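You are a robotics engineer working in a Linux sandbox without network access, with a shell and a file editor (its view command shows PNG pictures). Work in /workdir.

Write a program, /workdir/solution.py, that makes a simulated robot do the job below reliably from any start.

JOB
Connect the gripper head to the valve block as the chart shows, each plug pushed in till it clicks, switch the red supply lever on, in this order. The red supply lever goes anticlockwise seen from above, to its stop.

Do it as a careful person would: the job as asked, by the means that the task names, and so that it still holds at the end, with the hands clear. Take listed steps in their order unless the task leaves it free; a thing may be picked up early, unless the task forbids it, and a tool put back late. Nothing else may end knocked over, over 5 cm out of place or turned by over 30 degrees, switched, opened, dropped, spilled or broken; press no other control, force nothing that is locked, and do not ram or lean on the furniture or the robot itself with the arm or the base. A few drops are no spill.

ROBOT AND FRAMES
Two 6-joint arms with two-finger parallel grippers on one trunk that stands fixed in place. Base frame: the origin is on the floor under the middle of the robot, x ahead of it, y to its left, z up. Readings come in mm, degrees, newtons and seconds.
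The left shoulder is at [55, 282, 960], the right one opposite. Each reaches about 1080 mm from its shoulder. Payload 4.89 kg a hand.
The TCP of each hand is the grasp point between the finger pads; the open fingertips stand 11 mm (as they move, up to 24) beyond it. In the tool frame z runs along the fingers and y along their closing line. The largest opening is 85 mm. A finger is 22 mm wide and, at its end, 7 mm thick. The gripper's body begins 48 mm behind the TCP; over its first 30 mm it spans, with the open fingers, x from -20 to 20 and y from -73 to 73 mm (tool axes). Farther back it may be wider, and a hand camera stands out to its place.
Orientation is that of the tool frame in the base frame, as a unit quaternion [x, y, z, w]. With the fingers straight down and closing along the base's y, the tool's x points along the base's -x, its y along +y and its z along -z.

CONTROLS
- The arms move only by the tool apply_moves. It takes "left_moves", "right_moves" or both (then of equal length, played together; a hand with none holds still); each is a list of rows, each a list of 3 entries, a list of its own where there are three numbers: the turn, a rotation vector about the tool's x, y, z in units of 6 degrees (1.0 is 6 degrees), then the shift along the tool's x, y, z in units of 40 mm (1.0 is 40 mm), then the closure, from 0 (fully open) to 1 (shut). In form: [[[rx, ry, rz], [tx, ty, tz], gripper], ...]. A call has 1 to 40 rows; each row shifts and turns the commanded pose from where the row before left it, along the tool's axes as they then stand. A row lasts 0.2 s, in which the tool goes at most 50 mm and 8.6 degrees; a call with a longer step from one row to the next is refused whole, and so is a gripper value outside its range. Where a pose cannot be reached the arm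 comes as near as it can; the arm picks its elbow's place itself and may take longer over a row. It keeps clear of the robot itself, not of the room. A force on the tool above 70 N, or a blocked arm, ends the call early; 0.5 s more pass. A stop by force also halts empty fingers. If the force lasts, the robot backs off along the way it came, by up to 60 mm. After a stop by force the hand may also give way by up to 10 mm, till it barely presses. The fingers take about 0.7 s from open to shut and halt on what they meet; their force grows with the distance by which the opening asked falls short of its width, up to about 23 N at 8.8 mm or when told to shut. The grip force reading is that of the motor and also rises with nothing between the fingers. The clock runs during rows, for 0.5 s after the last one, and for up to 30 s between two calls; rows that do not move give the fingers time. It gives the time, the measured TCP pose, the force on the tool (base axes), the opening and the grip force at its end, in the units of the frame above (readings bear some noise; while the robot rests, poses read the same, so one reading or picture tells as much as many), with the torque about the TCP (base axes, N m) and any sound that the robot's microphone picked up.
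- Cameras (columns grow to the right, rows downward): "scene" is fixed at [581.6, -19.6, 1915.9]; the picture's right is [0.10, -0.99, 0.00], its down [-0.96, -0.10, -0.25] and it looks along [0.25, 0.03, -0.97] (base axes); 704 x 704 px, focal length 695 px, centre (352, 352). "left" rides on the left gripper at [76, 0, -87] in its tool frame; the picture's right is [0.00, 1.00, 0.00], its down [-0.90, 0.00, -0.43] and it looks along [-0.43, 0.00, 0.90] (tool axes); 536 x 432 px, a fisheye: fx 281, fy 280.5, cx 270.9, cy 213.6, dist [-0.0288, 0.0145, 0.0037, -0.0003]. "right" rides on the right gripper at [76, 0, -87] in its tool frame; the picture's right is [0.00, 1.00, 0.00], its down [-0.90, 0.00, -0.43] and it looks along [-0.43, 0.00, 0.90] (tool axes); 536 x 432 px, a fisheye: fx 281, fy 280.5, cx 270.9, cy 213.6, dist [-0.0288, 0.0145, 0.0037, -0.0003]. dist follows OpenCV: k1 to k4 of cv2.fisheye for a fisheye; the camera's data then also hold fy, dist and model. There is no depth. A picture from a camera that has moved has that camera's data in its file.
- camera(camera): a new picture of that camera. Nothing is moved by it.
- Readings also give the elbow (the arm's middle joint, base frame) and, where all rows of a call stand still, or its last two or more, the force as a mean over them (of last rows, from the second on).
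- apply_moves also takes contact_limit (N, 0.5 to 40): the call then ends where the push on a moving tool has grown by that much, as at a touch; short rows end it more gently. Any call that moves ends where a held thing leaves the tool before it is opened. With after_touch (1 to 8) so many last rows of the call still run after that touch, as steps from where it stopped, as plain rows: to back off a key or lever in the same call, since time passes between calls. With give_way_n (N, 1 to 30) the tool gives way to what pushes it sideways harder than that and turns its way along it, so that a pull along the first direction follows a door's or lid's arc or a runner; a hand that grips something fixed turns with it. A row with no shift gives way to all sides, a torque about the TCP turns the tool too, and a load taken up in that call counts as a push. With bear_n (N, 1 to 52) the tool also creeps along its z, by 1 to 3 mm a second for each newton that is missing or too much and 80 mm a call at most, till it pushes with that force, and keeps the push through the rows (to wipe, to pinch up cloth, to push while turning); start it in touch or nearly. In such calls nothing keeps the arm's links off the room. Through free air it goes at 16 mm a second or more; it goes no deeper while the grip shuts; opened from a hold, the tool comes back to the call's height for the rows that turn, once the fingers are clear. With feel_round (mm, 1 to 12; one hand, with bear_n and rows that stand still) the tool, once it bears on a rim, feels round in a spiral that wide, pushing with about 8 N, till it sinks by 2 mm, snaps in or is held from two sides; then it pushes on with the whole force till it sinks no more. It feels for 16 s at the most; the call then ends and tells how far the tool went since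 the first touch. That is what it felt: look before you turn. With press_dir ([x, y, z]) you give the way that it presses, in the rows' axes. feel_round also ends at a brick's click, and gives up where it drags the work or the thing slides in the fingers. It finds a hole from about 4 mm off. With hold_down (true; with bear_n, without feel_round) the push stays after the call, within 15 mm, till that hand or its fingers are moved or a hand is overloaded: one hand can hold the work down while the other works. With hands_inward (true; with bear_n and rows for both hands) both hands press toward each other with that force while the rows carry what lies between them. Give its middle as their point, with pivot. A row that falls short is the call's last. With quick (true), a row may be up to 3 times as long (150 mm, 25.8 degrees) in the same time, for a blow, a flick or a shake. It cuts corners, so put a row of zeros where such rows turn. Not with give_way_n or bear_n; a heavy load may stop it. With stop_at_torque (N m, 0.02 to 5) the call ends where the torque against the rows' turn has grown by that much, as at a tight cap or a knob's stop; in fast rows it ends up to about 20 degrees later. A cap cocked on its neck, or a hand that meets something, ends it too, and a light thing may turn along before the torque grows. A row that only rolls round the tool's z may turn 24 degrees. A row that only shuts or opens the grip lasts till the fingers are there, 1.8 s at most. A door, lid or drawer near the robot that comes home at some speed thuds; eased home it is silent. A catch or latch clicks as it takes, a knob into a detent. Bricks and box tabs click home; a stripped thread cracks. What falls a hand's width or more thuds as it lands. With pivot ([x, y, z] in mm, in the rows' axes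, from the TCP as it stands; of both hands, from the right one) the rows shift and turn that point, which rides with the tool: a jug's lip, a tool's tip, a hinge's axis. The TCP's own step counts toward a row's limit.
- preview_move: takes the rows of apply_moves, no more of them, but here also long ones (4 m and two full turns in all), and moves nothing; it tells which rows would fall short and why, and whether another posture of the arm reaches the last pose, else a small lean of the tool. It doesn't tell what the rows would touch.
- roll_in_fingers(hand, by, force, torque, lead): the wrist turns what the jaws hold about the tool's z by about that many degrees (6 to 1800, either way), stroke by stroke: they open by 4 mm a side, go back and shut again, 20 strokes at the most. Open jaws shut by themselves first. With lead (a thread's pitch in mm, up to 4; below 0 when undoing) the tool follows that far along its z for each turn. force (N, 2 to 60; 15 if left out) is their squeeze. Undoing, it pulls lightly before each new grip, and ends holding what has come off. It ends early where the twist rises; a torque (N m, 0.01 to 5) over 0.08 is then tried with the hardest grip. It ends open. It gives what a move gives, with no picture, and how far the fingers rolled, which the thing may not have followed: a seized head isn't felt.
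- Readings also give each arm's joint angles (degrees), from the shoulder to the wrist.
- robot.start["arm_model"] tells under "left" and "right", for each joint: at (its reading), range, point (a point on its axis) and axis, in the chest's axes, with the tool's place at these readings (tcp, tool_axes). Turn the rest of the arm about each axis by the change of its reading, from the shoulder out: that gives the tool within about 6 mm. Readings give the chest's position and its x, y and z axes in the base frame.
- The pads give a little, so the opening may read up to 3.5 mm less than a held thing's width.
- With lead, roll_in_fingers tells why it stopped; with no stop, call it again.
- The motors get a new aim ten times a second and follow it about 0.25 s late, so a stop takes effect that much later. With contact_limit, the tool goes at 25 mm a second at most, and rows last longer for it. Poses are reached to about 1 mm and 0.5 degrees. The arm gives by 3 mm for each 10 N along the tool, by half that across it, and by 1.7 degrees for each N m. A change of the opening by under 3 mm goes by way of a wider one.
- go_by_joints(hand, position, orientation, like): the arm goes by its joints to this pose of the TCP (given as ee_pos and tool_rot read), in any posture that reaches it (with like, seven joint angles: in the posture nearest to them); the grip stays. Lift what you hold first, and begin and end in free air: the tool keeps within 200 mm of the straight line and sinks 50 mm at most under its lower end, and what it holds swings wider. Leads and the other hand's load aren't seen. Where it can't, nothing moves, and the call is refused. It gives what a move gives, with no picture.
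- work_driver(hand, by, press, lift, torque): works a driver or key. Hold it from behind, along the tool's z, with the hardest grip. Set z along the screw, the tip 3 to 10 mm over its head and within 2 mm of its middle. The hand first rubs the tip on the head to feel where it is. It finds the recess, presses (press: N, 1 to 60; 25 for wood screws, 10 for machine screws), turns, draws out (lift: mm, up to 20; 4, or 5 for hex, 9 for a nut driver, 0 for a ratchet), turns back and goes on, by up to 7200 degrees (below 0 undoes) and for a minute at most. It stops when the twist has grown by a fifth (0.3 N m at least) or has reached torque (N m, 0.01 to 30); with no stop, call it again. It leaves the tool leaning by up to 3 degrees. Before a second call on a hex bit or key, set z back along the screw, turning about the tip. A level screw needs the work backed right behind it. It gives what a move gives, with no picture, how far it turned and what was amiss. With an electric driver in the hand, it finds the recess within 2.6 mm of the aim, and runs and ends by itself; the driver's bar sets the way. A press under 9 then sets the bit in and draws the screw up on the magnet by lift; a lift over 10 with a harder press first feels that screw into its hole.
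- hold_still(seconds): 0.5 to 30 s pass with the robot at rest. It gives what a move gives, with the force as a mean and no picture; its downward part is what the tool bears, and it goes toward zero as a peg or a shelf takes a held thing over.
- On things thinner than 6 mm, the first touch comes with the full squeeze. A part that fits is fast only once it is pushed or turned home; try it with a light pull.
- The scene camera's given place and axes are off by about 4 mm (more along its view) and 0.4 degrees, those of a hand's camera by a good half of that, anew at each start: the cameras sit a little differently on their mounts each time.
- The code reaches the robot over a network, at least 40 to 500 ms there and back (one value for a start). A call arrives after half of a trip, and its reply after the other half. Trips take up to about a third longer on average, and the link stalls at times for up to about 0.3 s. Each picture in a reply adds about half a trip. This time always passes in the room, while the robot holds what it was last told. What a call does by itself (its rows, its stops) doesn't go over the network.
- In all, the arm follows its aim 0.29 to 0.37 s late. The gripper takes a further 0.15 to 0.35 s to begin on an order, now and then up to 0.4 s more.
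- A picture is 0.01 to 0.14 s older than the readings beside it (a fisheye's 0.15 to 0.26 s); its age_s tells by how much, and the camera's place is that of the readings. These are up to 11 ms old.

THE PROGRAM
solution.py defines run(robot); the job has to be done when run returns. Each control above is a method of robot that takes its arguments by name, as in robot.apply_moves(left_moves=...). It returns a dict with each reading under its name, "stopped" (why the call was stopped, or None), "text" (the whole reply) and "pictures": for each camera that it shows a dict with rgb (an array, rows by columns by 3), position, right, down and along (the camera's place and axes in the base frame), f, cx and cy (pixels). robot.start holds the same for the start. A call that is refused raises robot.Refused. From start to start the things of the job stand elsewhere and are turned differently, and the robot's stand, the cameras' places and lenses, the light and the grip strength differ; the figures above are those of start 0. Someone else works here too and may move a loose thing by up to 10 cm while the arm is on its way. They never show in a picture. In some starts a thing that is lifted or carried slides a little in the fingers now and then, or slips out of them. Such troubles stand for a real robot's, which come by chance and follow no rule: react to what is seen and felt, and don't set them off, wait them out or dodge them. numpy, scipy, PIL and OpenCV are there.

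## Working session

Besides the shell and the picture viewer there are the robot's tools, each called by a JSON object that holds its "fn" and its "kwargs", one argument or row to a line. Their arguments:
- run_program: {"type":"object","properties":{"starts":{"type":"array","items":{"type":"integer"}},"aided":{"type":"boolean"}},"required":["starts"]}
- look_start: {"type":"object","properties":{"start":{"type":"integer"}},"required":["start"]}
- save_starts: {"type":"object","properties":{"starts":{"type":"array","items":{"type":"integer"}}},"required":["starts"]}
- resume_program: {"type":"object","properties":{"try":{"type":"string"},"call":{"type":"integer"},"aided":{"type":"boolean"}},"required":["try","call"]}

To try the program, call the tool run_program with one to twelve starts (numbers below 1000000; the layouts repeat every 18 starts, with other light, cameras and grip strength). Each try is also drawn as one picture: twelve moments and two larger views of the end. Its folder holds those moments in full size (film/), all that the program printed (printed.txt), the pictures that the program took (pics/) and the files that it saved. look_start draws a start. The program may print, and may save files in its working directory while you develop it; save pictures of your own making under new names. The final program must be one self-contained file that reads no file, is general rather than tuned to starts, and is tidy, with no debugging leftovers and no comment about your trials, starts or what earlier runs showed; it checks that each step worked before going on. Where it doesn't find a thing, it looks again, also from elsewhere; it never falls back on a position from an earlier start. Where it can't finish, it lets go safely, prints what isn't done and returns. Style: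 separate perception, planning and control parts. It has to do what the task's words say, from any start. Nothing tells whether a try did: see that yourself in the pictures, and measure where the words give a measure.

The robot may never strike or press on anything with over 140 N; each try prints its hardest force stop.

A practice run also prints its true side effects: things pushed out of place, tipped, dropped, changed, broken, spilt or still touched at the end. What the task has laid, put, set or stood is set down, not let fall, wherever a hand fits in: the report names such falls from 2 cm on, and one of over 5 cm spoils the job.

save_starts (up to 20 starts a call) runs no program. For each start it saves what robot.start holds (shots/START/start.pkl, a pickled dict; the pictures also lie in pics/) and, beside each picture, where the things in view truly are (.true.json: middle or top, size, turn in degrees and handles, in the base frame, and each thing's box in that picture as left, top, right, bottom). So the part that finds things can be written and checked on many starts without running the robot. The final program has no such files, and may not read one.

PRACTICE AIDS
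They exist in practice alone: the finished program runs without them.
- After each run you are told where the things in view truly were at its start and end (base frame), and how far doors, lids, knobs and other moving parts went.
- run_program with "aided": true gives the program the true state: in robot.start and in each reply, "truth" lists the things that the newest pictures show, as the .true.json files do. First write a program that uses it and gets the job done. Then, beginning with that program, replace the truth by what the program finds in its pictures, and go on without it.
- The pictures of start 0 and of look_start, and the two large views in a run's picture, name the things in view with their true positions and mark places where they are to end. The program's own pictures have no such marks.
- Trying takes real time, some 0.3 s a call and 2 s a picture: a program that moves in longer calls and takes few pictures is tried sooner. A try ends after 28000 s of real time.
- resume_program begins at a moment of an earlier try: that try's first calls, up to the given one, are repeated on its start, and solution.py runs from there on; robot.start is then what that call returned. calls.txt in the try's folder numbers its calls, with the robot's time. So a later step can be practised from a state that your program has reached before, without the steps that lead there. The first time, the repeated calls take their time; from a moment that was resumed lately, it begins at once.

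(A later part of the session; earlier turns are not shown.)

View /workdir/tmp/z.png

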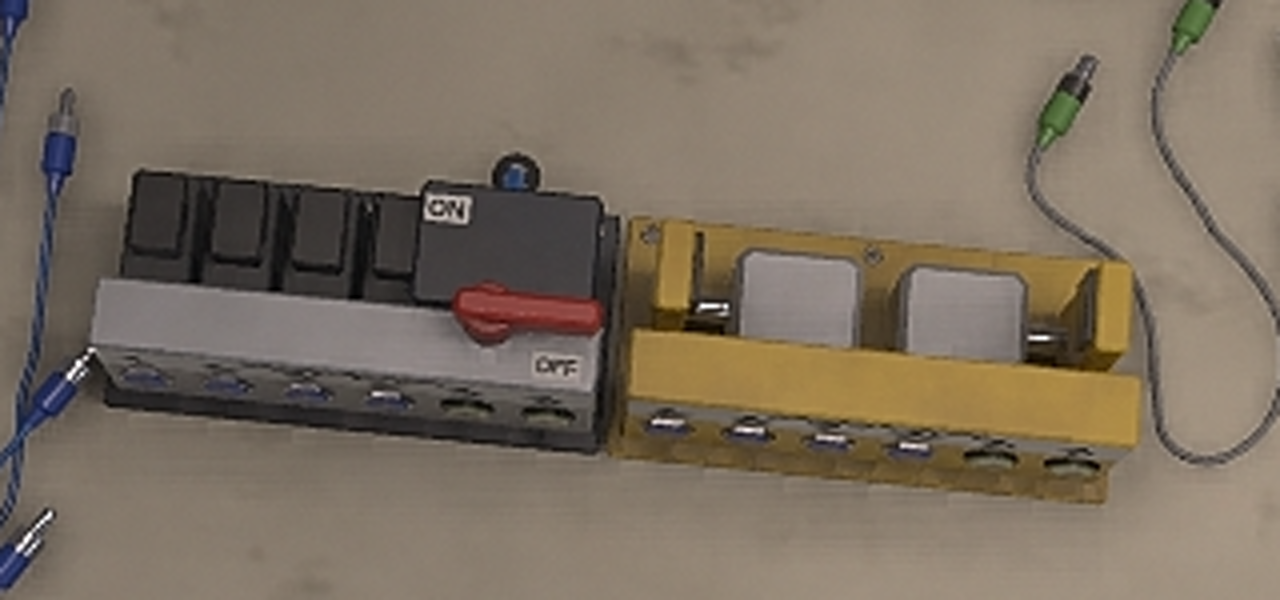

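View /workdir/tmp/m0.png

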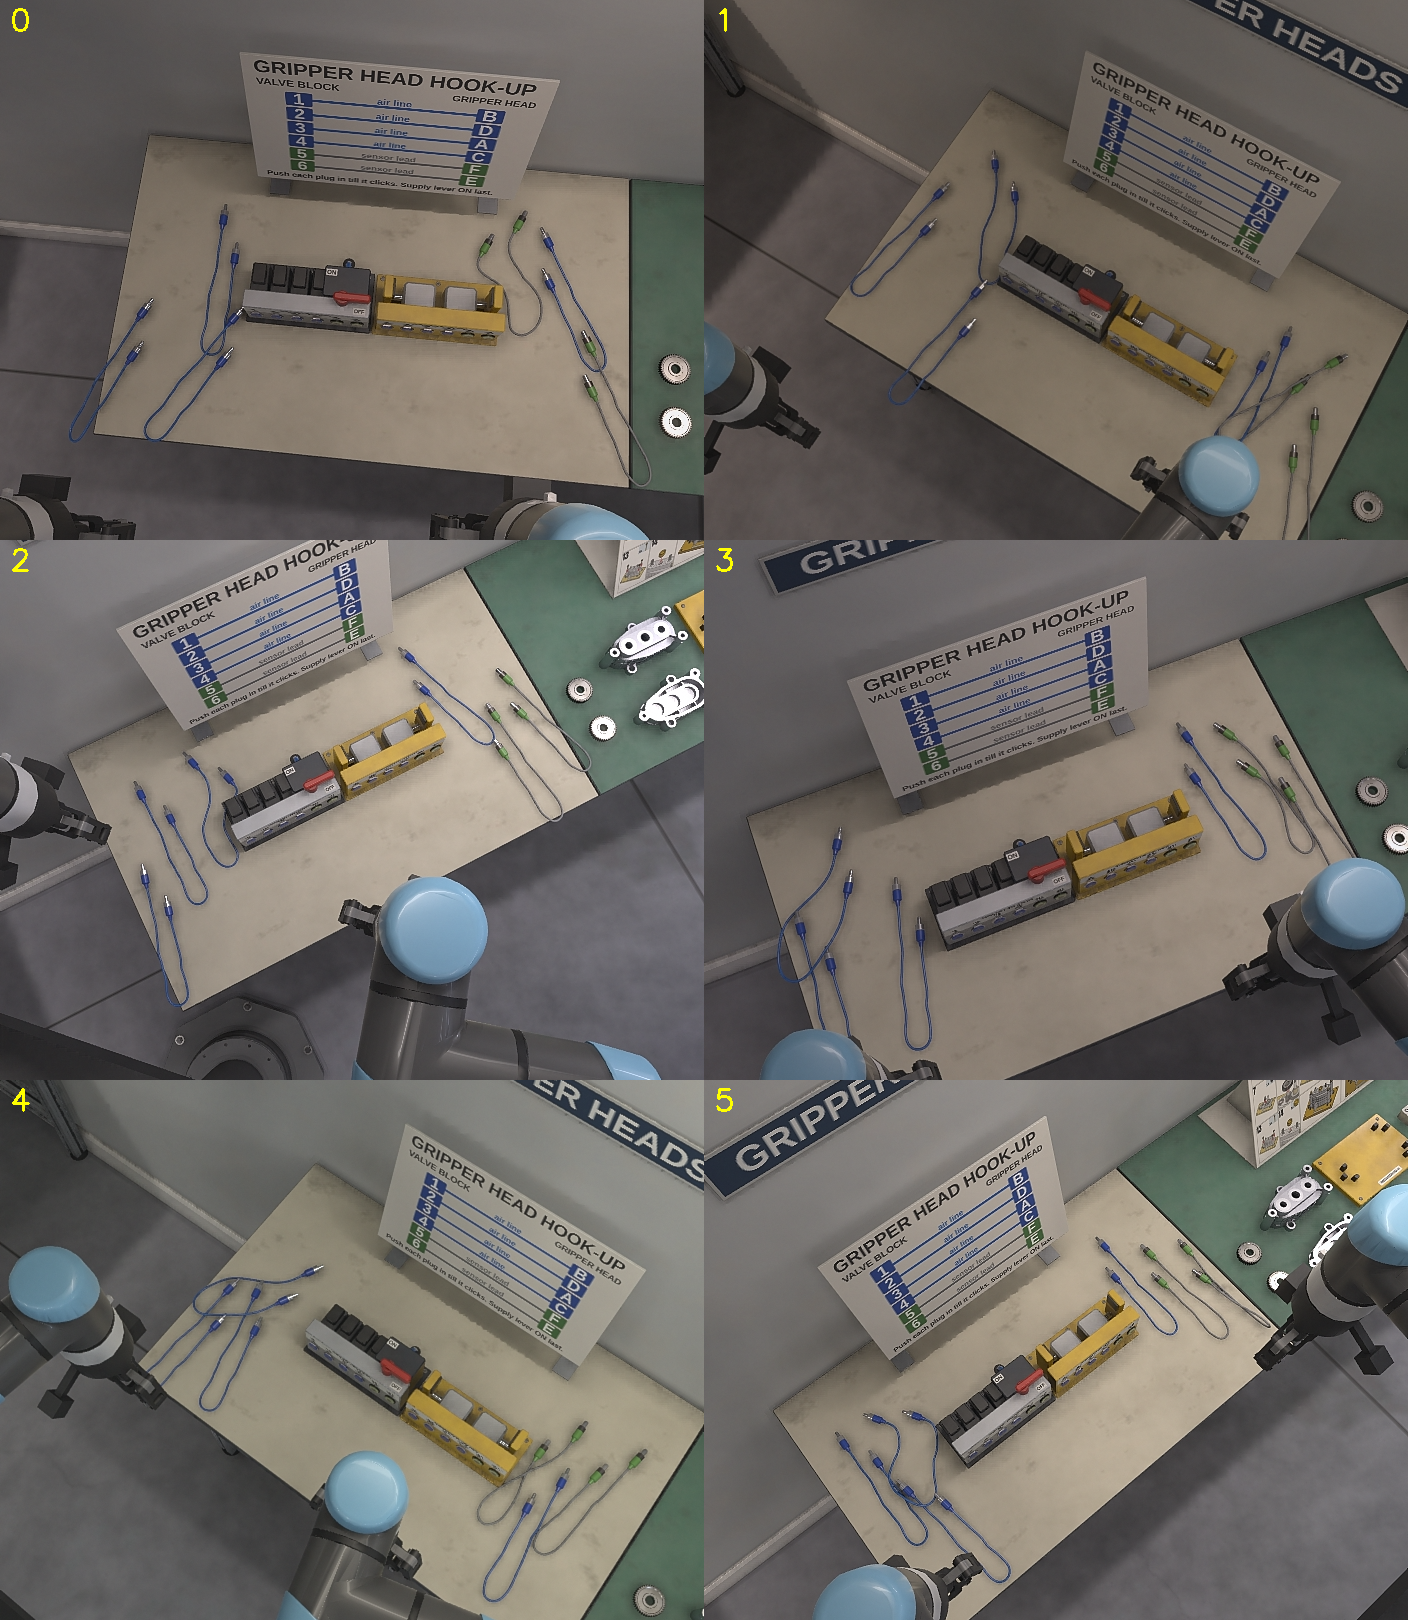

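View /workdir/tmp/m1.png

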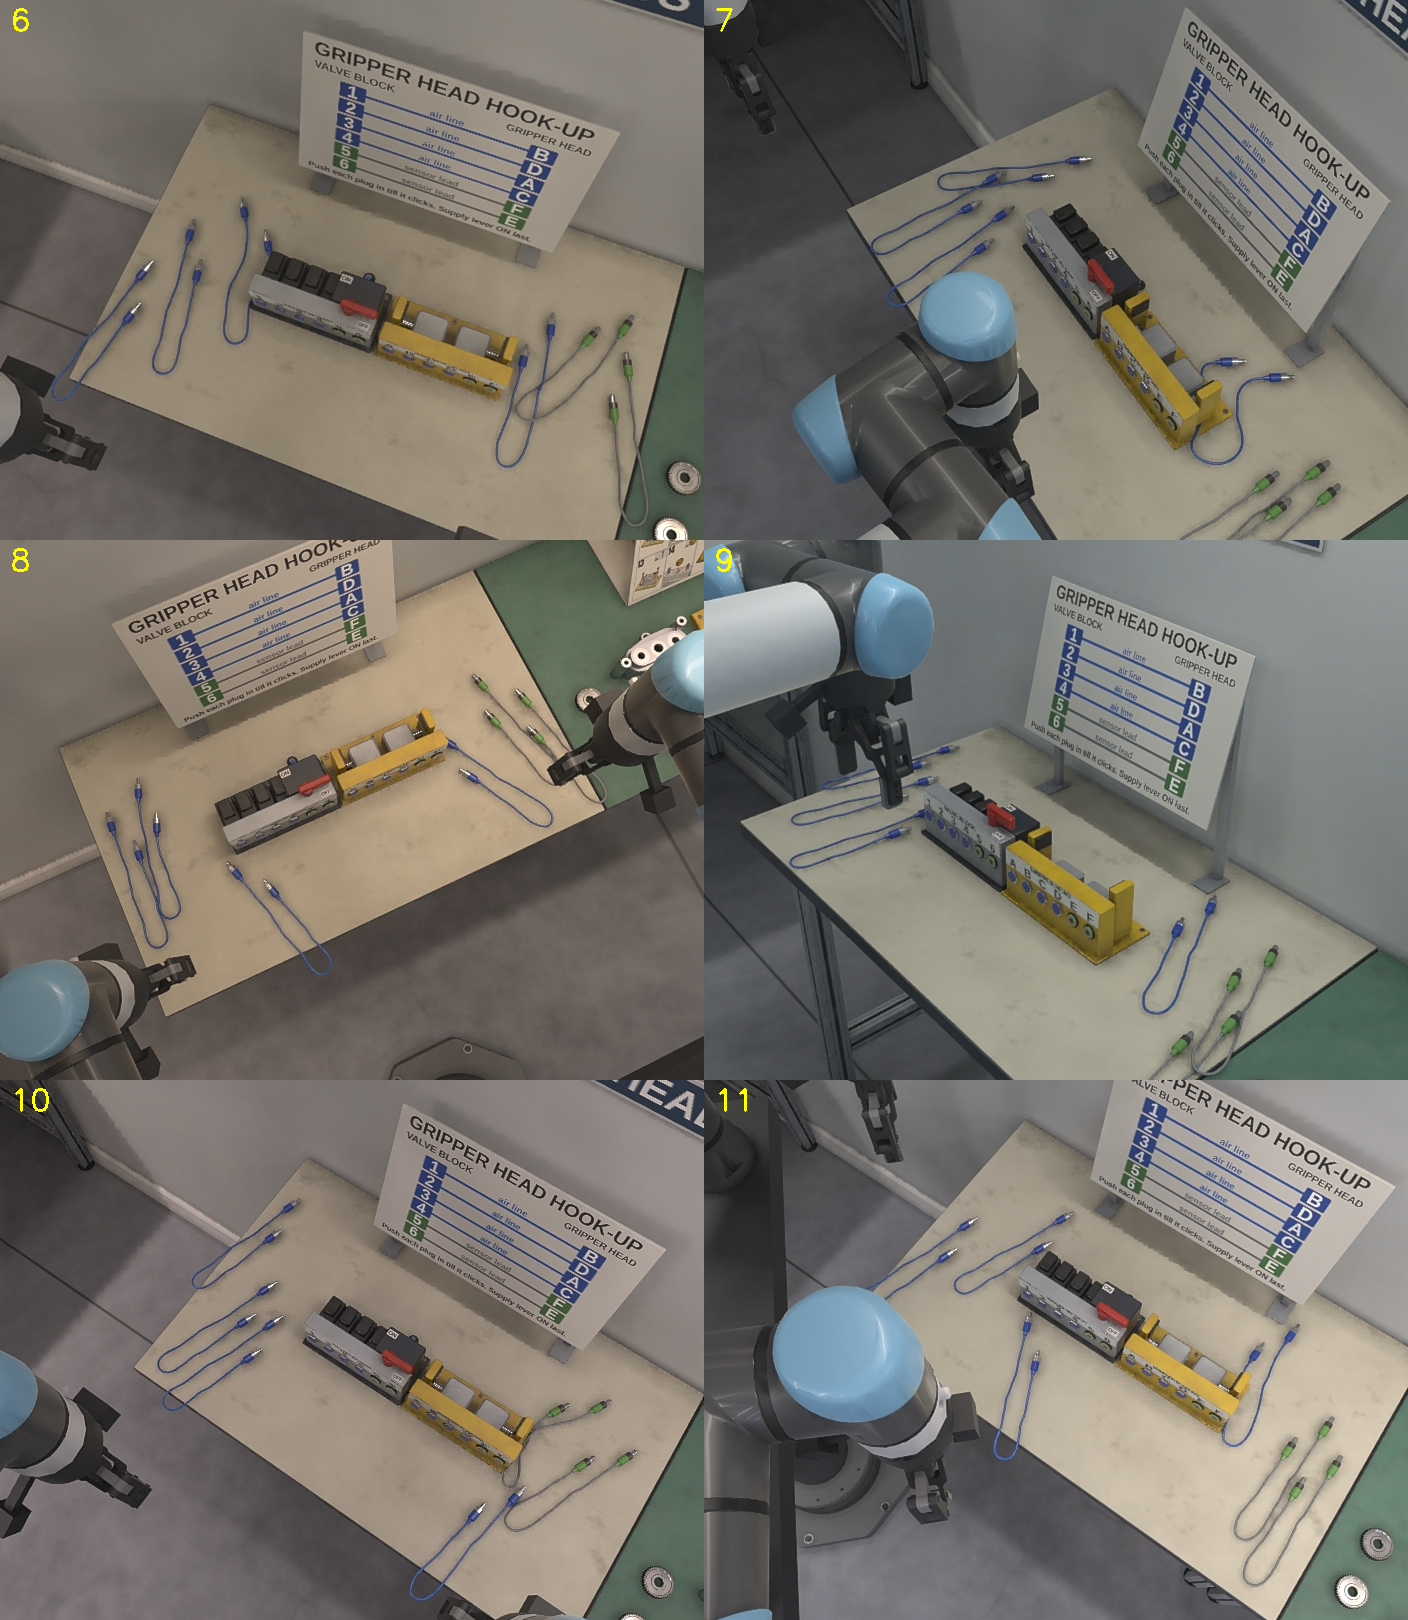

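View /workdir/tmp/m2.png

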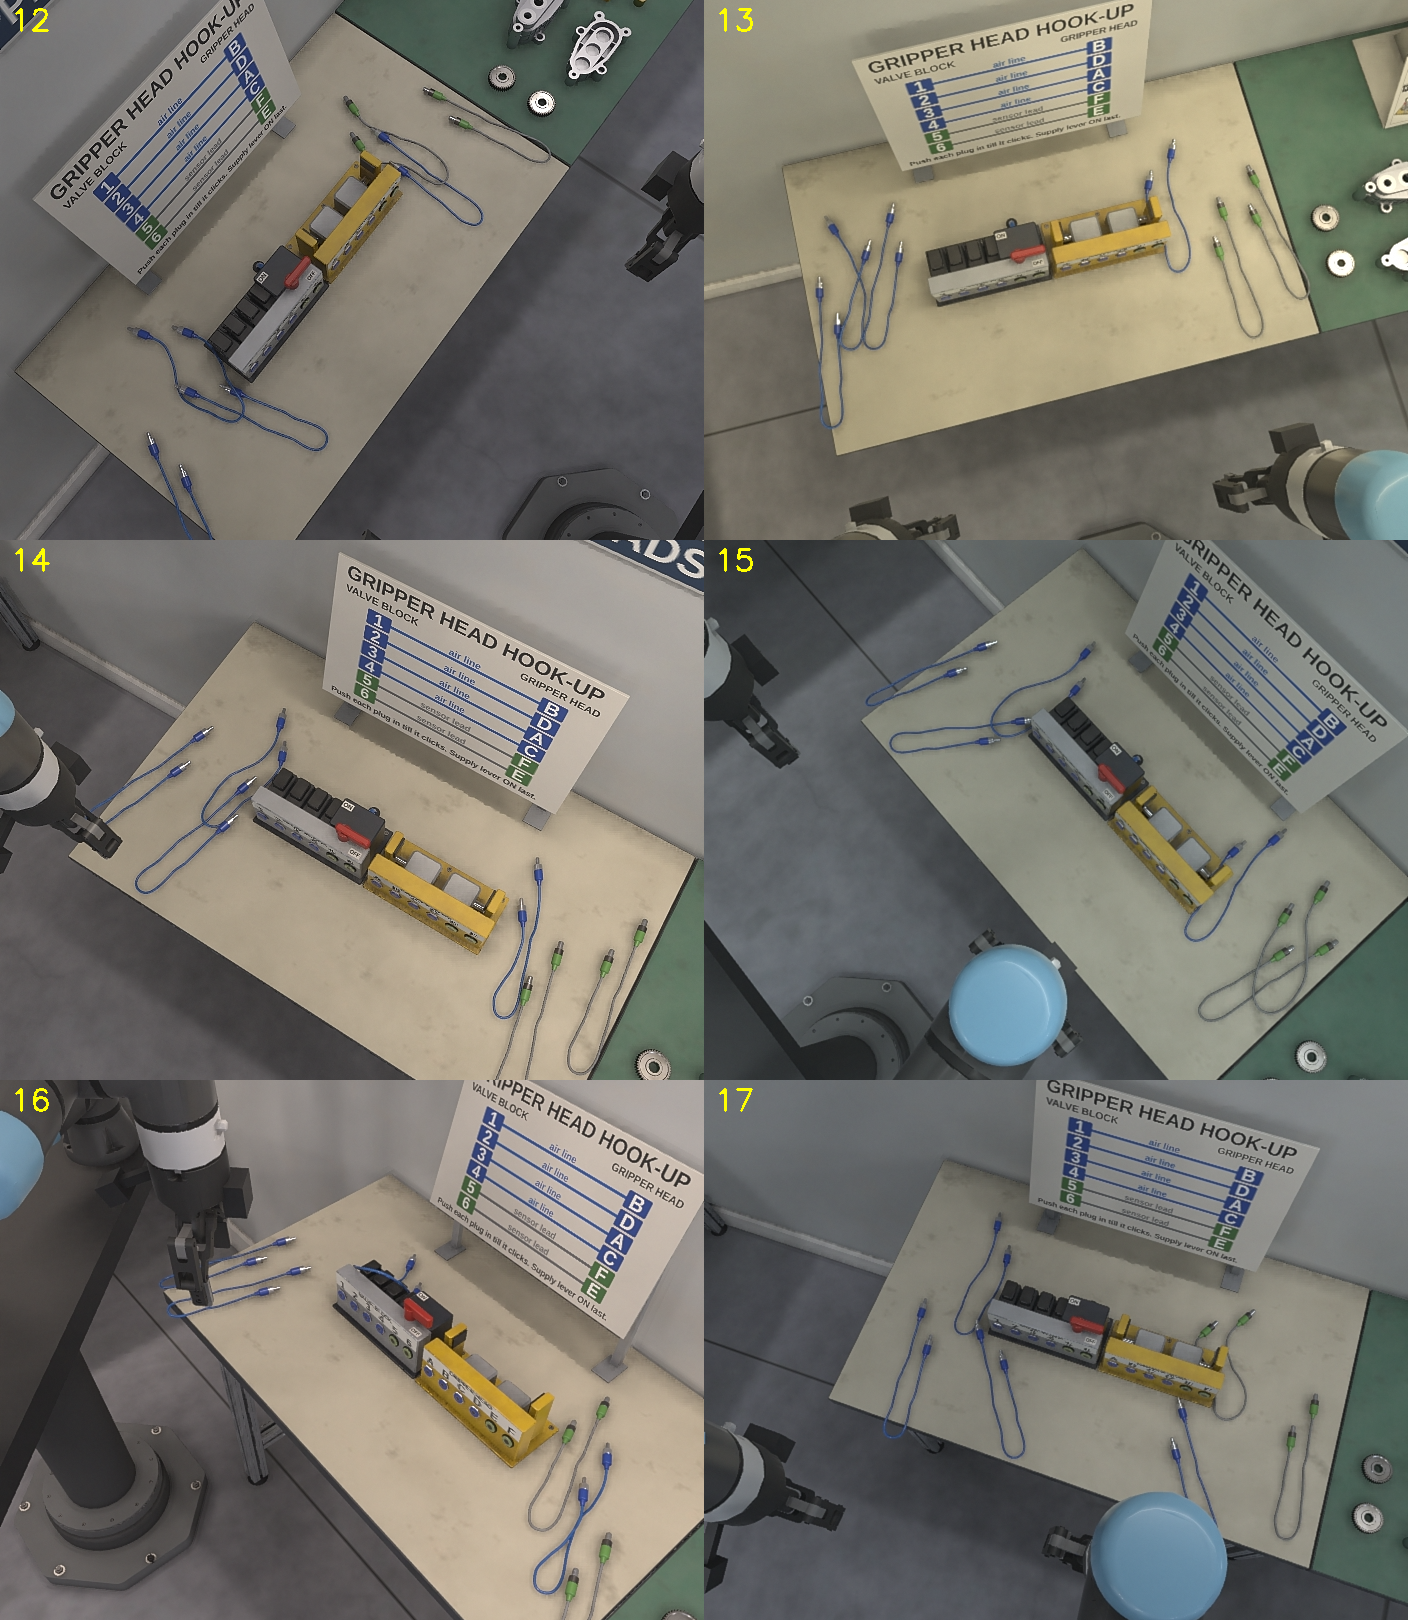

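```bash
cd /workdir; python3 -c "
import json,pickle,numpy as np
for i in range(18):
    d=pickle.load(open(f'shots/{i}/start.pkl','rb'))
    s=d['pictures']['scene']
    print(i,'cam',s['position'],s['along'],s['f'],s['rgb'].shape,'L',d['left_ee_pos'],d['left_tool_rot'],'R',d['right_ee_pos'],d['right_tool_rot'],d['chest position'],d['chest axes'][0], d['pictures']['left']['rgb'].shape, d['pictures']['left']['f'],d['pictures']['left'].get('model'))
    seen=set()
    for c in ['scene','left','right']:
        t=json.load(open(f'shots/{i}/pics/000_{c}.true.json'))['things']
        for x in t:
            if 'plug' in x['name'] or 'coupling' in x['name']:
                seen.add((x['name'][0],*map(int,x['centre']),int(x['yaw']),x.get('tilt')))
            elif 'line' not in x['name'] and 'lead' not in x['name']: print(x)
    print('   ',len(seen),' '.join(str(s).replace(' ','') for s in sorted(seen,key=lambda s:-s[2])))
"
```

```text
0 cam [ 581.6  -19.6 1915.9] [ 0.2471  0.0254 -0.9687] 695.3 (704, 704, 3) L [492.0, 268.7, 1133.8] [0.0, 1.0, 0.0, 0.0] R [533.6, -171.4, 1190.7] [0.0, 1.0, 0.0, 0.0] [0.1, -0.0, 960.0] [1.0, 0.0, 0.0] (432, 536, 3) 281.0 fisheye
    10 ('a',735,370,737,-117,90) ('a',812,366,737,-117,90) ('a',996,253,737,-91,90) ('a',926,223,737,-91,90) ('a',741,216,737,-121,90) ('a',817,206,737,-122,89) ('s',988,-221,737,-115,90) ('s',1038,-279,737,-115,90) ('a',1011,-328,737,-62,90) ('a',934,-333,737,-62,90)
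1 cam [ 463.9 -288.2 2268.1] [ 0.2694  0.1678 -0.9483] 892.7 (704, 704, 3) L [459.9, 116.3, 1188.8] [0.0, 1.0, 0.0, 0.0] R [637.3, -363.0, 1111.4] [0.0, 1.0, -0.002, 0.001] [-0.1, -0.1, 960.1] [1.0, 0.0, 0.0] (432, 536, 3) 281.0 fisheye
    10 ('a',960,275,737,-99,90) ('a',886,255,737,-99,90) ('a',1065,222,737,-53,90) ('a',1028,155,737,-53,90) ('a',833,109,737,-97,90) ('a',760,87,737,-97,90) ('a',977,-392,737,-89,90) ('a',1039,-407,737,-84,90) ('s',977,-465,737,75,90) ('s',1046,-499,738,59,86)
2 cam [ 486.7 -173.6 1891.3] [ 0.166   0.0524 -0.9847] 609.8 (704, 704, 3) L [513.5, 224.5, 1106.8] [0.0, 1.0, 0.0, 0.0] R [511.7, -228.4, 1171.0] [0.0, 1.0, 0.0, 0.0] [-0.0, 0.1, 960.1] [1.0, -0.0002, 0.0] (432, 536, 3) 281.0 fisheye
    10 ('a',629,302,737,-45,90) ('a',478,234,737,-57,90) ('a',602,231,737,-45,90) ('a',718,229,737,-30,90) ('a',436,170,737,-57,90) ('a',710,153,737,-30,90) ('a',1062,-110,737,-26,90) ('a',1003,-160,737,-26,90) ('s',996,-311,737,-39,90) ('s',928,-345,737,-40,90)
3 cam [ 426.4  157.6 2219.9] [ 0.3109 -0.1266 -0.942 ] 967.1 (704, 704, 3) L [566.9, 300.6, 1186.8] [0.0, 1.0, 0.0, 0.0] R [539.0, -153.8, 1159.7] [0.0, 1.0, 0.0, 0.0] [-0.0, -0.1, 959.8] [1.0, 0.0, 0.0] (432, 536, 3) 281.0 fisheye
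    10 ('a',935,388,737,-94,90) ('a',863,362,737,-94,90) ('a',970,296,737,-118,90) ('a',1047,290,737,-118,90) ('a',930,229,737,-105,90) ('a',854,217,737,-105,90) ('a',935,-291,737,-81,90) ('a',1009,-310,737,-81,90) ('s',987,-375,737,-61,90) ('s',911,-382,737,-61,90)
4 cam [ 403.5 -243.8 2214.4] [ 0.2717  0.2022 -0.9409] 862.4 (704, 704, 3) L [517.4, 215.7, 1181.7] [0.0, 1.0, 0.0, 0.0] R [540.2, -149.6, 1161.7] [0.0, 1.0, 0.0, 0.0] [-0.0, 0.2, 959.9] [1.0, 0.0, 0.0] (432, 536, 3) 281.0 fisheye
    10 ('a',828,376,737,-93,90) ('a',756,348,737,-93,90) ('a',852,330,737,-77,90) ('a',791,284,737,-77,90) ('a',871,275,737,-116,90) ('a',948,272,737,-116,90) ('s',909,-270,737,-92,90) ('a',814,-304,737,-84,90) ('s',978,-305,737,-92,90) ('a',887,-328,737,-84,90)
5 cam [ 552.    79.2 1896.1] [ 0.2453 -0.2011 -0.9483] 607.5 (704, 704, 3) L [625.0, 214.6, 1099.3] [0.0, 1.0, 0.0, 0.0] R [584.9, -345.7, 1138.7] [0.0, 1.0, 0.0, 0.0] [-0.1, 0.1, 960.0] [1.0, 0.0, 0.0] (432, 536, 3) 281.0 fisheye
    10 ('a',1004,244,737,-91,90) ('a',933,214,737,-91,90) ('a',852,201,737,-82,90) ('a',1004,171,737,-59,90) ('a',787,160,737,-82,90) ('a',960,108,737,-59,90) ('a',942,-393,737,-91,90) ('a',1012,-424,737,-91,90) ('s',871,-461,737,-86,90) ('s',936,-487,737,-88,90)
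6 cam [ 539.8  -99.7 1905.2] [ 0.2925  0.1137 -0.9495] 726.5 (704, 704, 3) L [516.1, 218.6, 1159.7] [0.0, 1.0, 0.0, 0.0] R [524.4, -198.6, 1166.1] [0.0, 1.0, 0.0, 0.0] [-0.1, -0.1, 960.0] [1.0, 0.0, 0.0] (432, 536, 3) 281.0 fisheye
    10 ('a',804,381,737,-104,90) ('a',728,368,737,-104,90) ('a',899,338,737,-80,90) ('a',836,295,737,-80,90) ('a',971,269,737,-58,90) ('a',928,206,737,-58,90) ('a',892,-265,737,-87,90) ('a',959,-292,737,-81,90) ('s',964,-357,737,-113,90) ('s',1003,-407,737,-106,90)
7 cam [ 406.6 -604.3 2027.4] [ 0.2872  0.4669 -0.8364] 964.5 (704, 704, 3) L [533.9, 303.2, 1186.1] [0.0, 1.0, 0.0, 0.0] R [564.0, -216.2, 1095.3] [0.0, 1.0, 0.0, 0.0] [0.1, -0.1, 960.0] [1.0, 0.0, 0.0] (432, 536, 3) 281.0 fisheye
    10 ('a',894,388,737,-88,90) ('a',825,353,737,-88,90) ('a',963,345,737,-113,90) ('a',1040,344,737,-115,90) ('a',866,310,737,-80,90) ('a',803,268,737,-80,90) ('a',1017,-125,737,-119,90) ('a',1063,-186,737,-119,90) ('s',940,-308,737,-85,90) ('s',1012,-333,737,-88,90)
8 cam [ 558.5   70.2 1923.1] [ 0.1622 -0.0763 -0.9838] 646.4 (704, 704, 3) L [623.4, 318.1, 1106.9] [0.0, 1.0, 0.0, 0.0] R [645.4, -319.3, 1108.3] [0.0, 1.0, 0.0, 0.0] [0.1, -0.0, 960.1] [1.0, 0.0, 0.0] (432, 536, 3) 281.0 fisheye
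    10 ('a',963,378,737,-94,90) ('a',891,351,737,-94,90) ('a',1001,307,737,-109,90) ('a',925,300,737,-109,90) ('a',782,202,737,-75,90) ('a',722,154,737,-75,90) ('a',838,-266,737,-61,90) ('a',761,-274,737,-61,90) ('s',843,-366,737,-75,90) ('s',918,-377,737,-75,90)
9 cam [ 103. -986. 1633.] [ 0.5387  0.6317 -0.5575] 967.1 (704, 704, 3) L [512.4, 227.8, 1120.1] [0.0, 1.0, 0.0, 0.0] R [531.7, -176.8, 1105.4] [0.0, 1.0, 0.001, 0.0] [-0.1, 0.0, 960.0] [1.0, 0.0, 0.0] (432, 536, 3) 281.0 fisheye
    10 ('a',1006,387,737,-102,90) ('a',931,372,737,-102,90) ('a',908,316,737,-103,90) ('a',833,301,737,-103,90) ('a',850,228,737,-97,90) ('a',777,205,737,-97,90) ('a',1029,-264,737,-62,90) ('a',953,-269,737,-62,90) ('s',929,-395,737,-67,90) ('s',1006,-397,737,-67,90)
10 cam [ 542.1  -37.  1930.3] [ 0.2567  0.1761 -0.9503] 687.4 (704, 704, 3) L [498.0, 257.3, 1195.2] [0.0, 1.0, 0.0, 0.0] R [583.3, -198.0, 1155.2] [0.0, 1.0, 0.0, 0.0] [0.1, 0.1, 959.9] [1.0, 0.0, 0.0] (432, 536, 3) 281.0 fisheye
    10 ('a',1082,475,737,-106,90) ('a',1006,465,737,-106,90) ('a',910,407,737,-109,90) ('a',834,400,737,-109,90) ('a',860,355,737,-109,90) ('a',784,348,737,-109,90) ('a',774,-143,737,-100,90) ('s',1014,-170,737,-117,90) ('a',838,-185,737,-100,90) ('s',1063,-229,737,-117,90)
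11 cam [ 569.9 -451.3 1830.1] [ 0.054   0.3185 -0.9464] 652.2 (704, 704, 3) L [459.9, 115.4, 1181.4] [0.0, 1.0, 0.0, 0.0] R [473.0, -300.5, 1200.4] [0.0, 1.0, 0.0, 0.0] [-0.1, 0.2, 960.1] [1.0, -0.0002, 0.0] (432, 536, 3) 281.0 fisheye
    10 ('a',512,240,737,-62,90) ('a',696,223,737,-66,90) ('a',465,180,737,-62,90) ('a',644,166,737,-66,90) ('a',594,16,737,-22,90) ('a',597,-61,737,-22,90) ('a',1063,-83,737,-48,90) ('a',990,-108,737,-48,90) ('s',1072,-262,737,-48,90) ('s',999,-286,737,-48,90)
12 cam [ 637.3  199.6 1883.1] [ 0.1538 -0.2026 -0.9671] 679.4 (704, 704, 3) L [577.3, 309.1, 1107.7] [0.0, 1.0, 0.0, 0.0] R [518.0, -214.0, 1164.6] [0.0, 1.0, 0.0, 0.0] [0.0, -0.1, 960.0] [1.0, 0.0, 0.0] (432, 536, 3) 281.0 fisheye
    10 ('a',847,373,737,-119,90) ('a',924,367,737,-119,90) ('a',937,263,737,-76,90) ('a',1067,237,737,-75,90) ('a',877,217,737,-76,90) ('a',1007,189,737,-75,90) ('s',985,-277,737,-110,90) ('a',892,-281,737,-93,90) ('a',960,-315,737,-93,90) ('s',1040,-330,737,-110,90)
13 cam [ 576.3   79.8 1940. ] [ 0.1646 -0.0424 -0.9854] 670.6 (704, 704, 3) L [481.2, 288.1, 1120.2] [0.0, 1.0, 0.0, 0.0] R [455.3, -133.5, 1199.9] [0.0, 1.0, 0.0, 0.001] [0.0, -0.0, 960.0] [1.0, 0.0, 0.0] (432, 536, 3) 281.0 fisheye
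    10 ('a',893,440,737,-99,90) ('a',819,420,737,-99,90) ('a',1005,396,737,110,90) ('a',942,342,737,62,90) ('a',923,285,737,-110,90) ('a',1000,285,737,-115,90) ('a',946,-200,737,-116,90) ('a',995,-259,737,-116,90) ('s',791,-291,737,-88,90) ('s',862,-319,737,-88,90)
14 cam [ 568.3 -106.1 1910.6] [ 0.2936  0.1816 -0.9385] 739.5 (704, 704, 3) L [652.3, 334.4, 1099.0] [0.0, 1.0, 0.0, 0.0] R [523.1, -201.4, 1190.1] [0.0, 1.0, 0.0, 0.0] [0.1, -0.1, 960.0] [1.0, 0.0, 0.0] (432, 536, 3) 281.0 fisheye
    10 ('a',947,456,737,-109,90) ('a',871,450,737,-109,90) ('a',1045,352,737,-69,90) ('a',906,333,737,-104,90) ('a',831,320,737,-104,90) ('a',991,313,737,-66,90) ('a',1033,-166,737,-59,90) ('a',957,-175,737,-59,90) ('s',849,-239,737,-79,90) ('s',924,-255,737,-79,90)
15 cam [ 569.5 -174.2 1897.7] [ 0.1332  0.1556 -0.9788] 658.6 (704, 704, 3) L [501.7, 249.9, 1192.9] [0.0, 1.0, 0.0, 0.0] R [536.1, -164.1, 1161.8] [0.0, 1.0, 0.0, 0.0] [0.1, -0.0, 959.9] [1.0, 0.0, 0.0] (432, 536, 3) 281.0 fisheye
    10 ('a',865,377,737,-111,90) ('a',788,372,737,-111,90) ('a',1004,241,737,-80,90) ('a',746,227,737,-124,90) ('a',822,214,737,-124,90) ('a',940,198,737,-80,90) ('a',949,-219,737,-91,90) ('a',1018,-251,737,-91,90) ('s',933,-358,737,-76,90) ('s',1008,-372,737,-76,90)
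16 cam [ 713.  -801.4 1651.7] [-0.0631  0.6153 -0.7857] 708.0 (704, 704, 3) L [532.0, 176.9, 1173.7] [0.0, 1.0, 0.0, 0.0] R [498.9, -255.2, 1123.9] [0.0, 1.0, 0.0, 0.0] [0.0, 0.0, 960.3] [1.0, -0.0002, 0.0] (432, 536, 3) 281.0 fisheye
    10 ('a',469,228,737,-62,90) ('a',717,189,737,-14,90) ('a',422,167,737,-62,90) ('a',509,149,737,-64,90) ('a',731,114,737,-14,90) ('a',459,91,737,-64,90) ('s',1037,-118,737,-24,90) ('s',979,-169,737,-24,90) ('a',1032,-207,737,-9,90) ('a',991,-271,737,-9,90)
17 cam [ 471.1 -186.  1863. ] [ 0.3028  0.1081 -0.9469] 644.0 (704, 704, 3) L [460.6, 112.8, 1164.1] [0.0, 1.0, 0.0, 0.0] R [507.9, -237.1, 1197.4] [0.0, 1.0, 0.0, 0.0] [0.1, -0.2, 959.9] [1.0, 0.0, 0.0] (432, 536, 3) 281.0 fisheye
    10 ('a',862,222,737,-83,90) ('a',796,183,737,-83,90) ('a',1087,154,737,-79,90) ('a',1024,110,737,-79,90) ('a',857,103,737,-57,90) ('a',816,39,737,-57,90) ('a',837,-299,737,-59,90) ('s',1005,-303,737,-119,90) ('a',761,-308,737,-59,90) ('s',1051,-364,737,-119,90)
```

```bash
cd /workdir; cat > tmp/geo.py <<'E'
import numpy as np, cv2, json, pickle
from scipy.spatial.transform import Rotation as Rot
class Cam:
    def __init__(s,p):
        s.rgb=p.get('rgb'); s.pos=np.array(p['position'],float)
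        R=np.array([p['right'],p['down'],p['along']],float).T
        u,_,vt=np.linalg.svd(R); s.R=u@vt
        s.fx=p['f']; s.fy=p.get('fy',p['f']); s.cx=p['cx']; s.cy=p['cy']
        s.fish=p.get('model')=='fisheye'; s.k=np.array(p.get('dist',[0,0,0,0]),float)
    def project(s,P):
        q=(np.asarray(P,float)-s.pos)@s.R
        if s.fish:
            r=np.hypot(q[...,0],q[...,1])+1e-9; t=np.arctan2(r,q[...,2]); t2=t*t
            d=t*(1+t2*(s.k[0]+t2*(s.k[1]+t2*(s.k[2]+t2*s.k[3]))))/r
        else: d=1/q[...,2]
        return np.stack([s.cx+s.fx*q[...,0]*d,s.cy+s.fy*q[...,1]*d],-1)
    def ray(s,uv):
        uv=np.asarray(uv,float); x=(uv[...,0]-s.cx)/s.fx; y=(uv[...,1]-s.cy)/s.fy
        if s.fish:
            d=np.hypot(x,y)+1e-9; t=d.copy()
            for _ in range(10):
                t2=t*t; t=d/(1+t2*(s.k[0]+t2*(s.k[1]+t2*(s.k[2]+t2*s.k[3]))))
            q=np.stack([x/d*np.sin(t),y/d*np.sin(t),np.cos(t)],-1)
        else:
            q=np.stack([x,y,np.ones_like(x)],-1); q/=np.linalg.norm(q,axis=-1,keepdims=True)
        return q@s.R.T
    def hit(s,uv,z):
        d=s.ray(uv); return s.pos+d*((z-s.pos[2])/d[...,2])[...,None]
def load(png):
    p=json.load(open(png[:-4]+'.json')); p['rgb']=cv2.imread(png)[...,::-1].copy(); return Cam(p)
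def tri(obs):
    A=np.zeros((3,3)); b=np.zeros(3)
    for c,uv in obs:
        d=c.ray(uv); M=np.eye(3)-np.outer(d,d); A+=M; b+=M@c.pos
    P=np.linalg.solve(A,b)
    return P,[float(np.linalg.norm(c.project(P)-uv).round(1)) for c,uv in obs]
E
cd tmp; python3 -c "
from geo import *
c=load('../shots/0/pics/000_scene.png')
for n,uv in dict(vb_base_l=(246.3,381.5),vb_base_r=(368.5,393),gh_base_l=(372.5,394),gh_base_r=(496,405.5),t1=(150,194),t2=(94,494),t3=(630,547),t4=(631,239)).items(): print(n,c.hit(uv,730).round())
for n,uv in dict(vb_top_l=(243,366),vb_top_r=(368,377.5),gh_top_l=(377.5,379.5),gh_top_r=(504,391.5)).items(): print(n,c.hit(uv,810).round())
ims=[cv2.resize(cv2.imread(f'../shots/{i}/pics/000_scene.png')[330:510,200:480],None,fx=4,fy=4,interpolation=cv2.INTER_CUBIC) for i in [9]]
cv2.imwrite('z.png',ims[0])
"
```

```text
vb_base_l [813. 189. 730.]
vb_base_r [814. -24. 730.]
gh_base_l [813. -32. 730.]
gh_base_r [ 815. -246.  730.]
t1 [1149.  418.  730.]
t2 [596. 416. 730.]
t3 [ 602. -477.  730.]
t4 [1150. -477.  730.]
vb_top_l [822. 184. 810.]
vb_top_r [824. -21. 810.]
gh_top_l [822. -37. 810.]
gh_top_r [ 823. -242.  810.]
```

View /workdir/tmp/z.png

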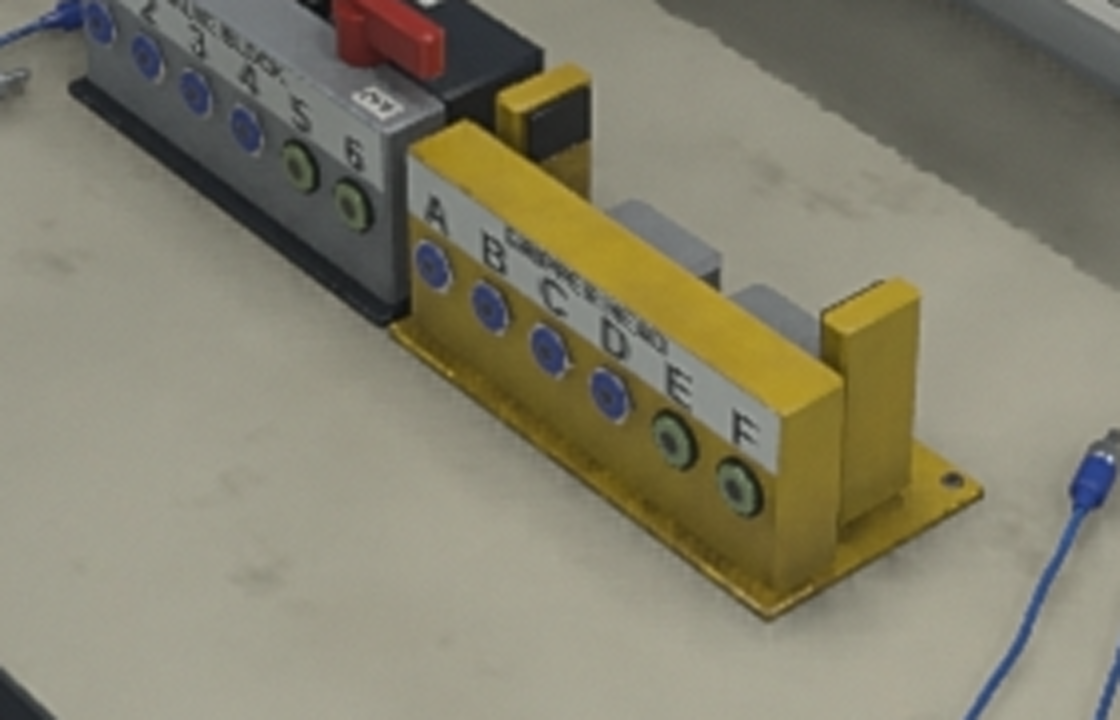

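```bash
cd /workdir; cat > tmp/base.py <<'E'
import numpy as np, cv2, time
from scipy.spatial.transform import Rotation as Rot
np.set_printoptions(precision=2,suppress=True,linewidth=200)
DOWN=np.diag([-1.,1,-1])
def orient(yaw,tilt):
    return Rot.from_euler('z',yaw,degrees=True).as_matrix()@Rot.from_euler('y',-tilt,degrees=True).as_matrix()@DOWN
class Arm:
    def __init__(s,robot,side):
        s.r=robot; s.side=side; s.g=0.; s.take(robot.start)
    def take(s,o):
        s.o=o; s.p=np.array(o[s.side+'_ee_pos']); s.R=Rot.from_quat(o[s.side+'_tool_rot']).as_matrix()
    def rows(s,way,step=45,turn=8):
        p,R=s.p,s.R; rows=[]
        for q,S in way:
            q=np.array(q,float)
            rv=Rot.from_matrix(R.T@S).as_rotvec()
            n=int(max(1,np.ceil(np.linalg.norm(q-p)/step),np.ceil(np.degrees(np.linalg.norm(rv))/turn)))
            d=(q-p)/n
            for i in range(n):
                rows.append([list(np.degrees(rv)/n/6),list(R.T@d/40),s.g])
                R=R@Rot.from_rotvec(rv/n).as_matrix()
            p=q
        return rows
    def send(s,rows,**k):
        o=s.r.apply_moves(**{s.side+'_moves':rows},**k); s.take(o); return o
    def go(s,p,R=None,step=45,still=0,**k):
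        R=s.R if R is None else R
        rows=s.rows([(p,R)],step)+[[[0,0,0],[0,0,0],s.g]]*still
        while rows:
            o=s.send(rows[:40],**k); rows=rows[40:]
        print(s.side,'go',np.array(p),'err',s.p-p,np.degrees(Rot.from_matrix(R.T@s.R).as_rotvec()),'t',o['time_s'],'F',o[s.side+'_contact_force'],'w',o[s.side+'_grip_width'],o['stopped'],list(o['pictures']))
        return o
    def grip(s,g):
        s.g=g; o=s.send([[[0,0,0],[0,0,0],g]]); print('grip',g,o[s.side+'_grip_width'],o[s.side+'_gripper_force'],o['time_s']); return o
E
cat tmp/base.py - > solution.py <<'E'
def run(robot):
    L,R=Arm(robot,'left'),Arm(robot,'right')
    t=time.time()
    o=R.go([700,-140,900],orient(0,0)); print(o['text']); print(o.keys())
    robot.camera(camera='right')
    R.go([740,-140,830],orient(0,30)); robot.camera(camera='right')
    R.go([780,-140,800],orient(0,30)); robot.camera(camera='right')
    R.go([740,-50,830],orient(0,30)); robot.camera(camera='right')
    R.go([740,80,830],orient(0,30)); robot.camera(camera='right')
    R.go([780,80,800],orient(0,30)); robot.camera(camera='right')
    R.go([780,80,800],orient(0,0)); robot.camera(camera='right')
    R.go([780,0,920],orient(0,0)); robot.camera(camera='right')
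    R.go([860,0,920],orient(0,0)); robot.camera(camera='right')
    R.go([934,-333,830],orient(28,0)); robot.camera(camera='right')
    R.go([934,-333,770],orient(28,0)); robot.camera(camera='right')
    R.go([988,-221,900],orient(-25,0)); o=robot.camera(camera='right')
    print(o['text']); print(o.keys())
    print(time.time()-t)
E
```

```text
(no output)
```

{"fn": "run_program", "kwargs": {
  "starts": [0]
}}

```text
start 0: the program ran to its end; ended at 32 s after 24 calls; force stops 0; side effects: none; picture: runs/002_start0/film.png
truly, at the start (base frame, mm): blue air line middle [668.0, 420.0, 728.0]; air coupling middle [812.0, 366.0, 737.0], turned -117.0 degrees; air coupling middle [735.0, 370.0, 737.0], turned -117.0 degrees; blue air line middle [843.0, 243.0, 733.0]; air coupling middle [996.0, 253.0, 737.0], turned -91.0 degrees; air coupling middle [926.0, 223.0, 737.0], turned -91.0 degrees; blue air line middle [680.0, 275.0, 734.0]; air coupling middle [817.0, 206.0, 737.0], turned -122.0 degrees; air coupling middle [741.0, 216.0, 737.0], turned -121.0 degrees; blue air line middle [869.0, -387.0, 733.0]; air coupling middle [934.0, -333.0, 737.0], turned -62.0 degrees; air coupling middle [1011.0, -328.0, 737.0], turned -62.0 degrees; grey sensor lead middle [912.0, -274.0, 733.0]; sensor plug middle [988.0, -221.0, 737.0], turned -115.0 degrees; sensor plug middle [1038.0, -279.0, 737.0], turned -115.0 degrees; grey sensor lead middle [686.0, -464.0, 733.0]
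truly, at the end (base frame, mm): blue air line middle [668.0, 420.0, 728.0]; air coupling middle [812.0, 366.0, 737.0], turned -117.0 degrees; air coupling middle [735.0, 370.0, 737.0], turned -117.0 degrees; blue air line middle [843.0, 243.0, 733.0]; air coupling middle [996.0, 253.0, 737.0], turned -91.0 degrees; air coupling middle [926.0, 223.0, 737.0], turned -91.0 degrees; blue air line middle [680.0, 275.0, 734.0]; air coupling middle [817.0, 206.0, 737.0], turned -122.0 degrees; air coupling middle [741.0, 216.0, 737.0], turned -121.0 degrees; blue air line middle [869.0, -387.0, 733.0]; air coupling middle [934.0, -333.0, 737.0], turned -62.0 degrees; air coupling middle [1011.0, -328.0, 737.0], turned -62.0 degrees; grey sensor lead middle [912.0, -274.0, 733.0]; sensor plug middle [988.0, -221.0, 737.0], turned -115.0 degrees; sensor plug middle [1038.0, -279.0, 737.0], turned -115.0 degrees; grey sensor lead middle [686.0, -464.0, 733.0]
, -0.1, 0.7] w 85.3 None []
time_s: 2.6
left_ee_pos: [492.1, 268.8, 1133.8]
left_tool_rot: [0.0, 1.0, 0.0, 0.0]
left_contact_force: [0.3, 1.2, 0.2]
left_wrist_torque: [-0.01, 0.04, 0.01]
left_grip_width: 85.2
left_gripper_force: 0.1
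left_joint angles: [2.3, -7.4, 0.0, 98.2, 90.8, 90.0, 2.3]
left_elbow: [3.7, 415.5, 1381.5]
right_ee_pos: [700.5, -140.1, 901.9]
right_tool_rot: [0.0, 1.0, 0.0, -0.002]
right_contact_force: [0.3, -0.1, 0.7]
right_wrist_torque: [0.01, 0.03, 0.01]
right_grip_width: 85.3
right_gripper_force: 0.0
right_joint angles: [12.5, 33.3, 0.0, 82.5, 115.7, 90.0, 12.5]
right_elbow: [285.9, -361.0, 1313.4]
right joints allow a turn about the tool's z of: [160.0, -180.0]
chest position: [0.2, -0.0, 960.0]
chest axes: [[1.0, 0.0001, -0.0001], [-0.0001, 1.0, 0.0], [0.0001, 0.0, 1.0]]
dict_keys(['stopped', 'text', 'time_s', 'left_ee_pos', 'left_tool_rot', 'left_contact_force', 'left_wrist_torque', 'left_grip_width', 'left_gripper_force', 'left_joint angles', 'left_elbow', 'right_ee_pos', 'right_tool_rot', 'right_contact_force', 'right_wrist_torque', 'right_grip_width', 'right_gripper_force', 'right_joint angles', 'right_elbow', "right joints allow a turn about the tool's z of", 'chest position', 'chest axes', 'pictures'])
right go [ 740 -140  830] err [-1.2 -0.7 -0.8] [ 0.   -0.02  0.  ] t 5.1 F [0.2, 0.6, -0.1] w 85.3 None []
right go [ 780 -140  800] err [ 0.   1.1 -0.1] [ 0.11 -0.02 -0.03] t 7.4 F [0.2, -0.2, -1.0] w 85.3 None []
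right go [740 -50 830] err [ 0.  -0.6 -2.4] [ 0.22 -0.13 -0.06] t 9.8 F [1.0, 0.3, 0.1] w 85.3 None []
right go [740  80 830] err [ 2.2 -0.3  5. ] [-0.16  0.09  0.28] t 12.3 F [0.5, -0.1, 0.4] w 85.3 None []
right go [780  80 800] err [-1.   0.4 -0.8] [-0.31 -0.02 -0.27] t 14.5 F [-0.1, 0.2, 0.2] w 85.3 None []
right go [780  80 800] err [-0.7  0.5 -0.8] [ 0.11 -0.11  0.11] t 17.1 F [0.7, 0.3, -0.7] w 85.3 None []
right go [780   0 920] err [ 0.6 -1.3 -1.7] [ 0.   -0.11  0.11] t 20.0 F [-0.9, 0.9, -0.4] w 85.3 None []
right go [860   0 920] err [-1.4  1.5 -1.3] [ 0.   -0.23  0.11] t 22.3 F [0.2, -0.2, -0.3] w 85.3 None []
right go [ 934 -333  830] err [0.3 0.1 2.2] [-0.39  0.14 -0.24] t 25.7 F [0.1, 0.1, 0.5] w 85.3 None []
right go [ 934 -333  770] err [ 0.7 -2.5  1.6] [ 0.03 -0.11  0.23] t 28.0 F [0.1, -0.7, -0.5] w 85.3 None []
right go [ 988 -221  900] err [-22.9 -46.2 -57.1] [  0.18  -0.27 -22.14] t 30.8 F [0.4, -0.1, -0.9] w 85.3 None []
taken
dict_keys(['stopped', 'text', 'taken', 'pictures'])
32.70445728302002
```

```bash
cd /workdir; ls -R runs/002_start0 | head -60; cat runs/002_start0/calls.txt | cut -c1-200; head -5 runs/002_start0/printed.txt
```

```text
runs/002_start0:
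calls.txt
film
film.png
pics
printed.txt
solution.py

runs/002_start0/film:
00_0s.png
01_5s.png
02_5s.png
03_12s.png
04_12s.png
05_18s.png
06_18s.png
07_26s.png
08_26s.png
09_32s.png
10_32s.png
11_32s.png

runs/002_start0/pics:
000_left.json
000_left.png
000_right.json
000_right.png
000_scene.json
000_scene.png
002_right.json
002_right.png
005_right.json
005_right.png
007_right.json
007_right.png
009_right.json
009_right.png
012_right.json
012_right.png
014_right.json
014_right.png
016_right.json
016_right.png
019_right.json
019_right.png
021_right.json
021_right.png
024_right.json
024_right.png
026_right.json
026_right.png
028_right.json
028_right.png
1 2.6 s apply_moves
2 3.0 s camera
3 5.1 s apply_moves
4 5.7 s camera
5 7.4 s apply_moves
6 7.9 s camera
7 9.8 s apply_moves
8 10.2 s camera
9 12.3 s apply_moves
10 12.7 s camera
11 14.5 s apply_moves
12 15.0 s camera
13 17.1 s apply_moves
14 17.7 s camera
15 20.0 s apply_moves
16 20.5 s camera
17 22.3 s apply_moves
18 22.7 s camera
19 25.7 s apply_moves
20 26.2 s camera
21 28.0 s apply_moves
22 28.5 s camera
23 30.8 s apply_moves
24 31.2 s camera
right go [ 700 -140  900] err [ 0.5 -0.1  1.9] [0.   0.23 0.  ] t 2.6 F [0.3, -0.1, 0.7] w 85.3 None []
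time_s: 2.6
left_ee_pos: [492.1, 268.8, 1133.8]
left_tool_rot: [0.0, 1.0, 0.0, 0.0]
left_contact_force: [0.3, 1.2, 0.2]
```

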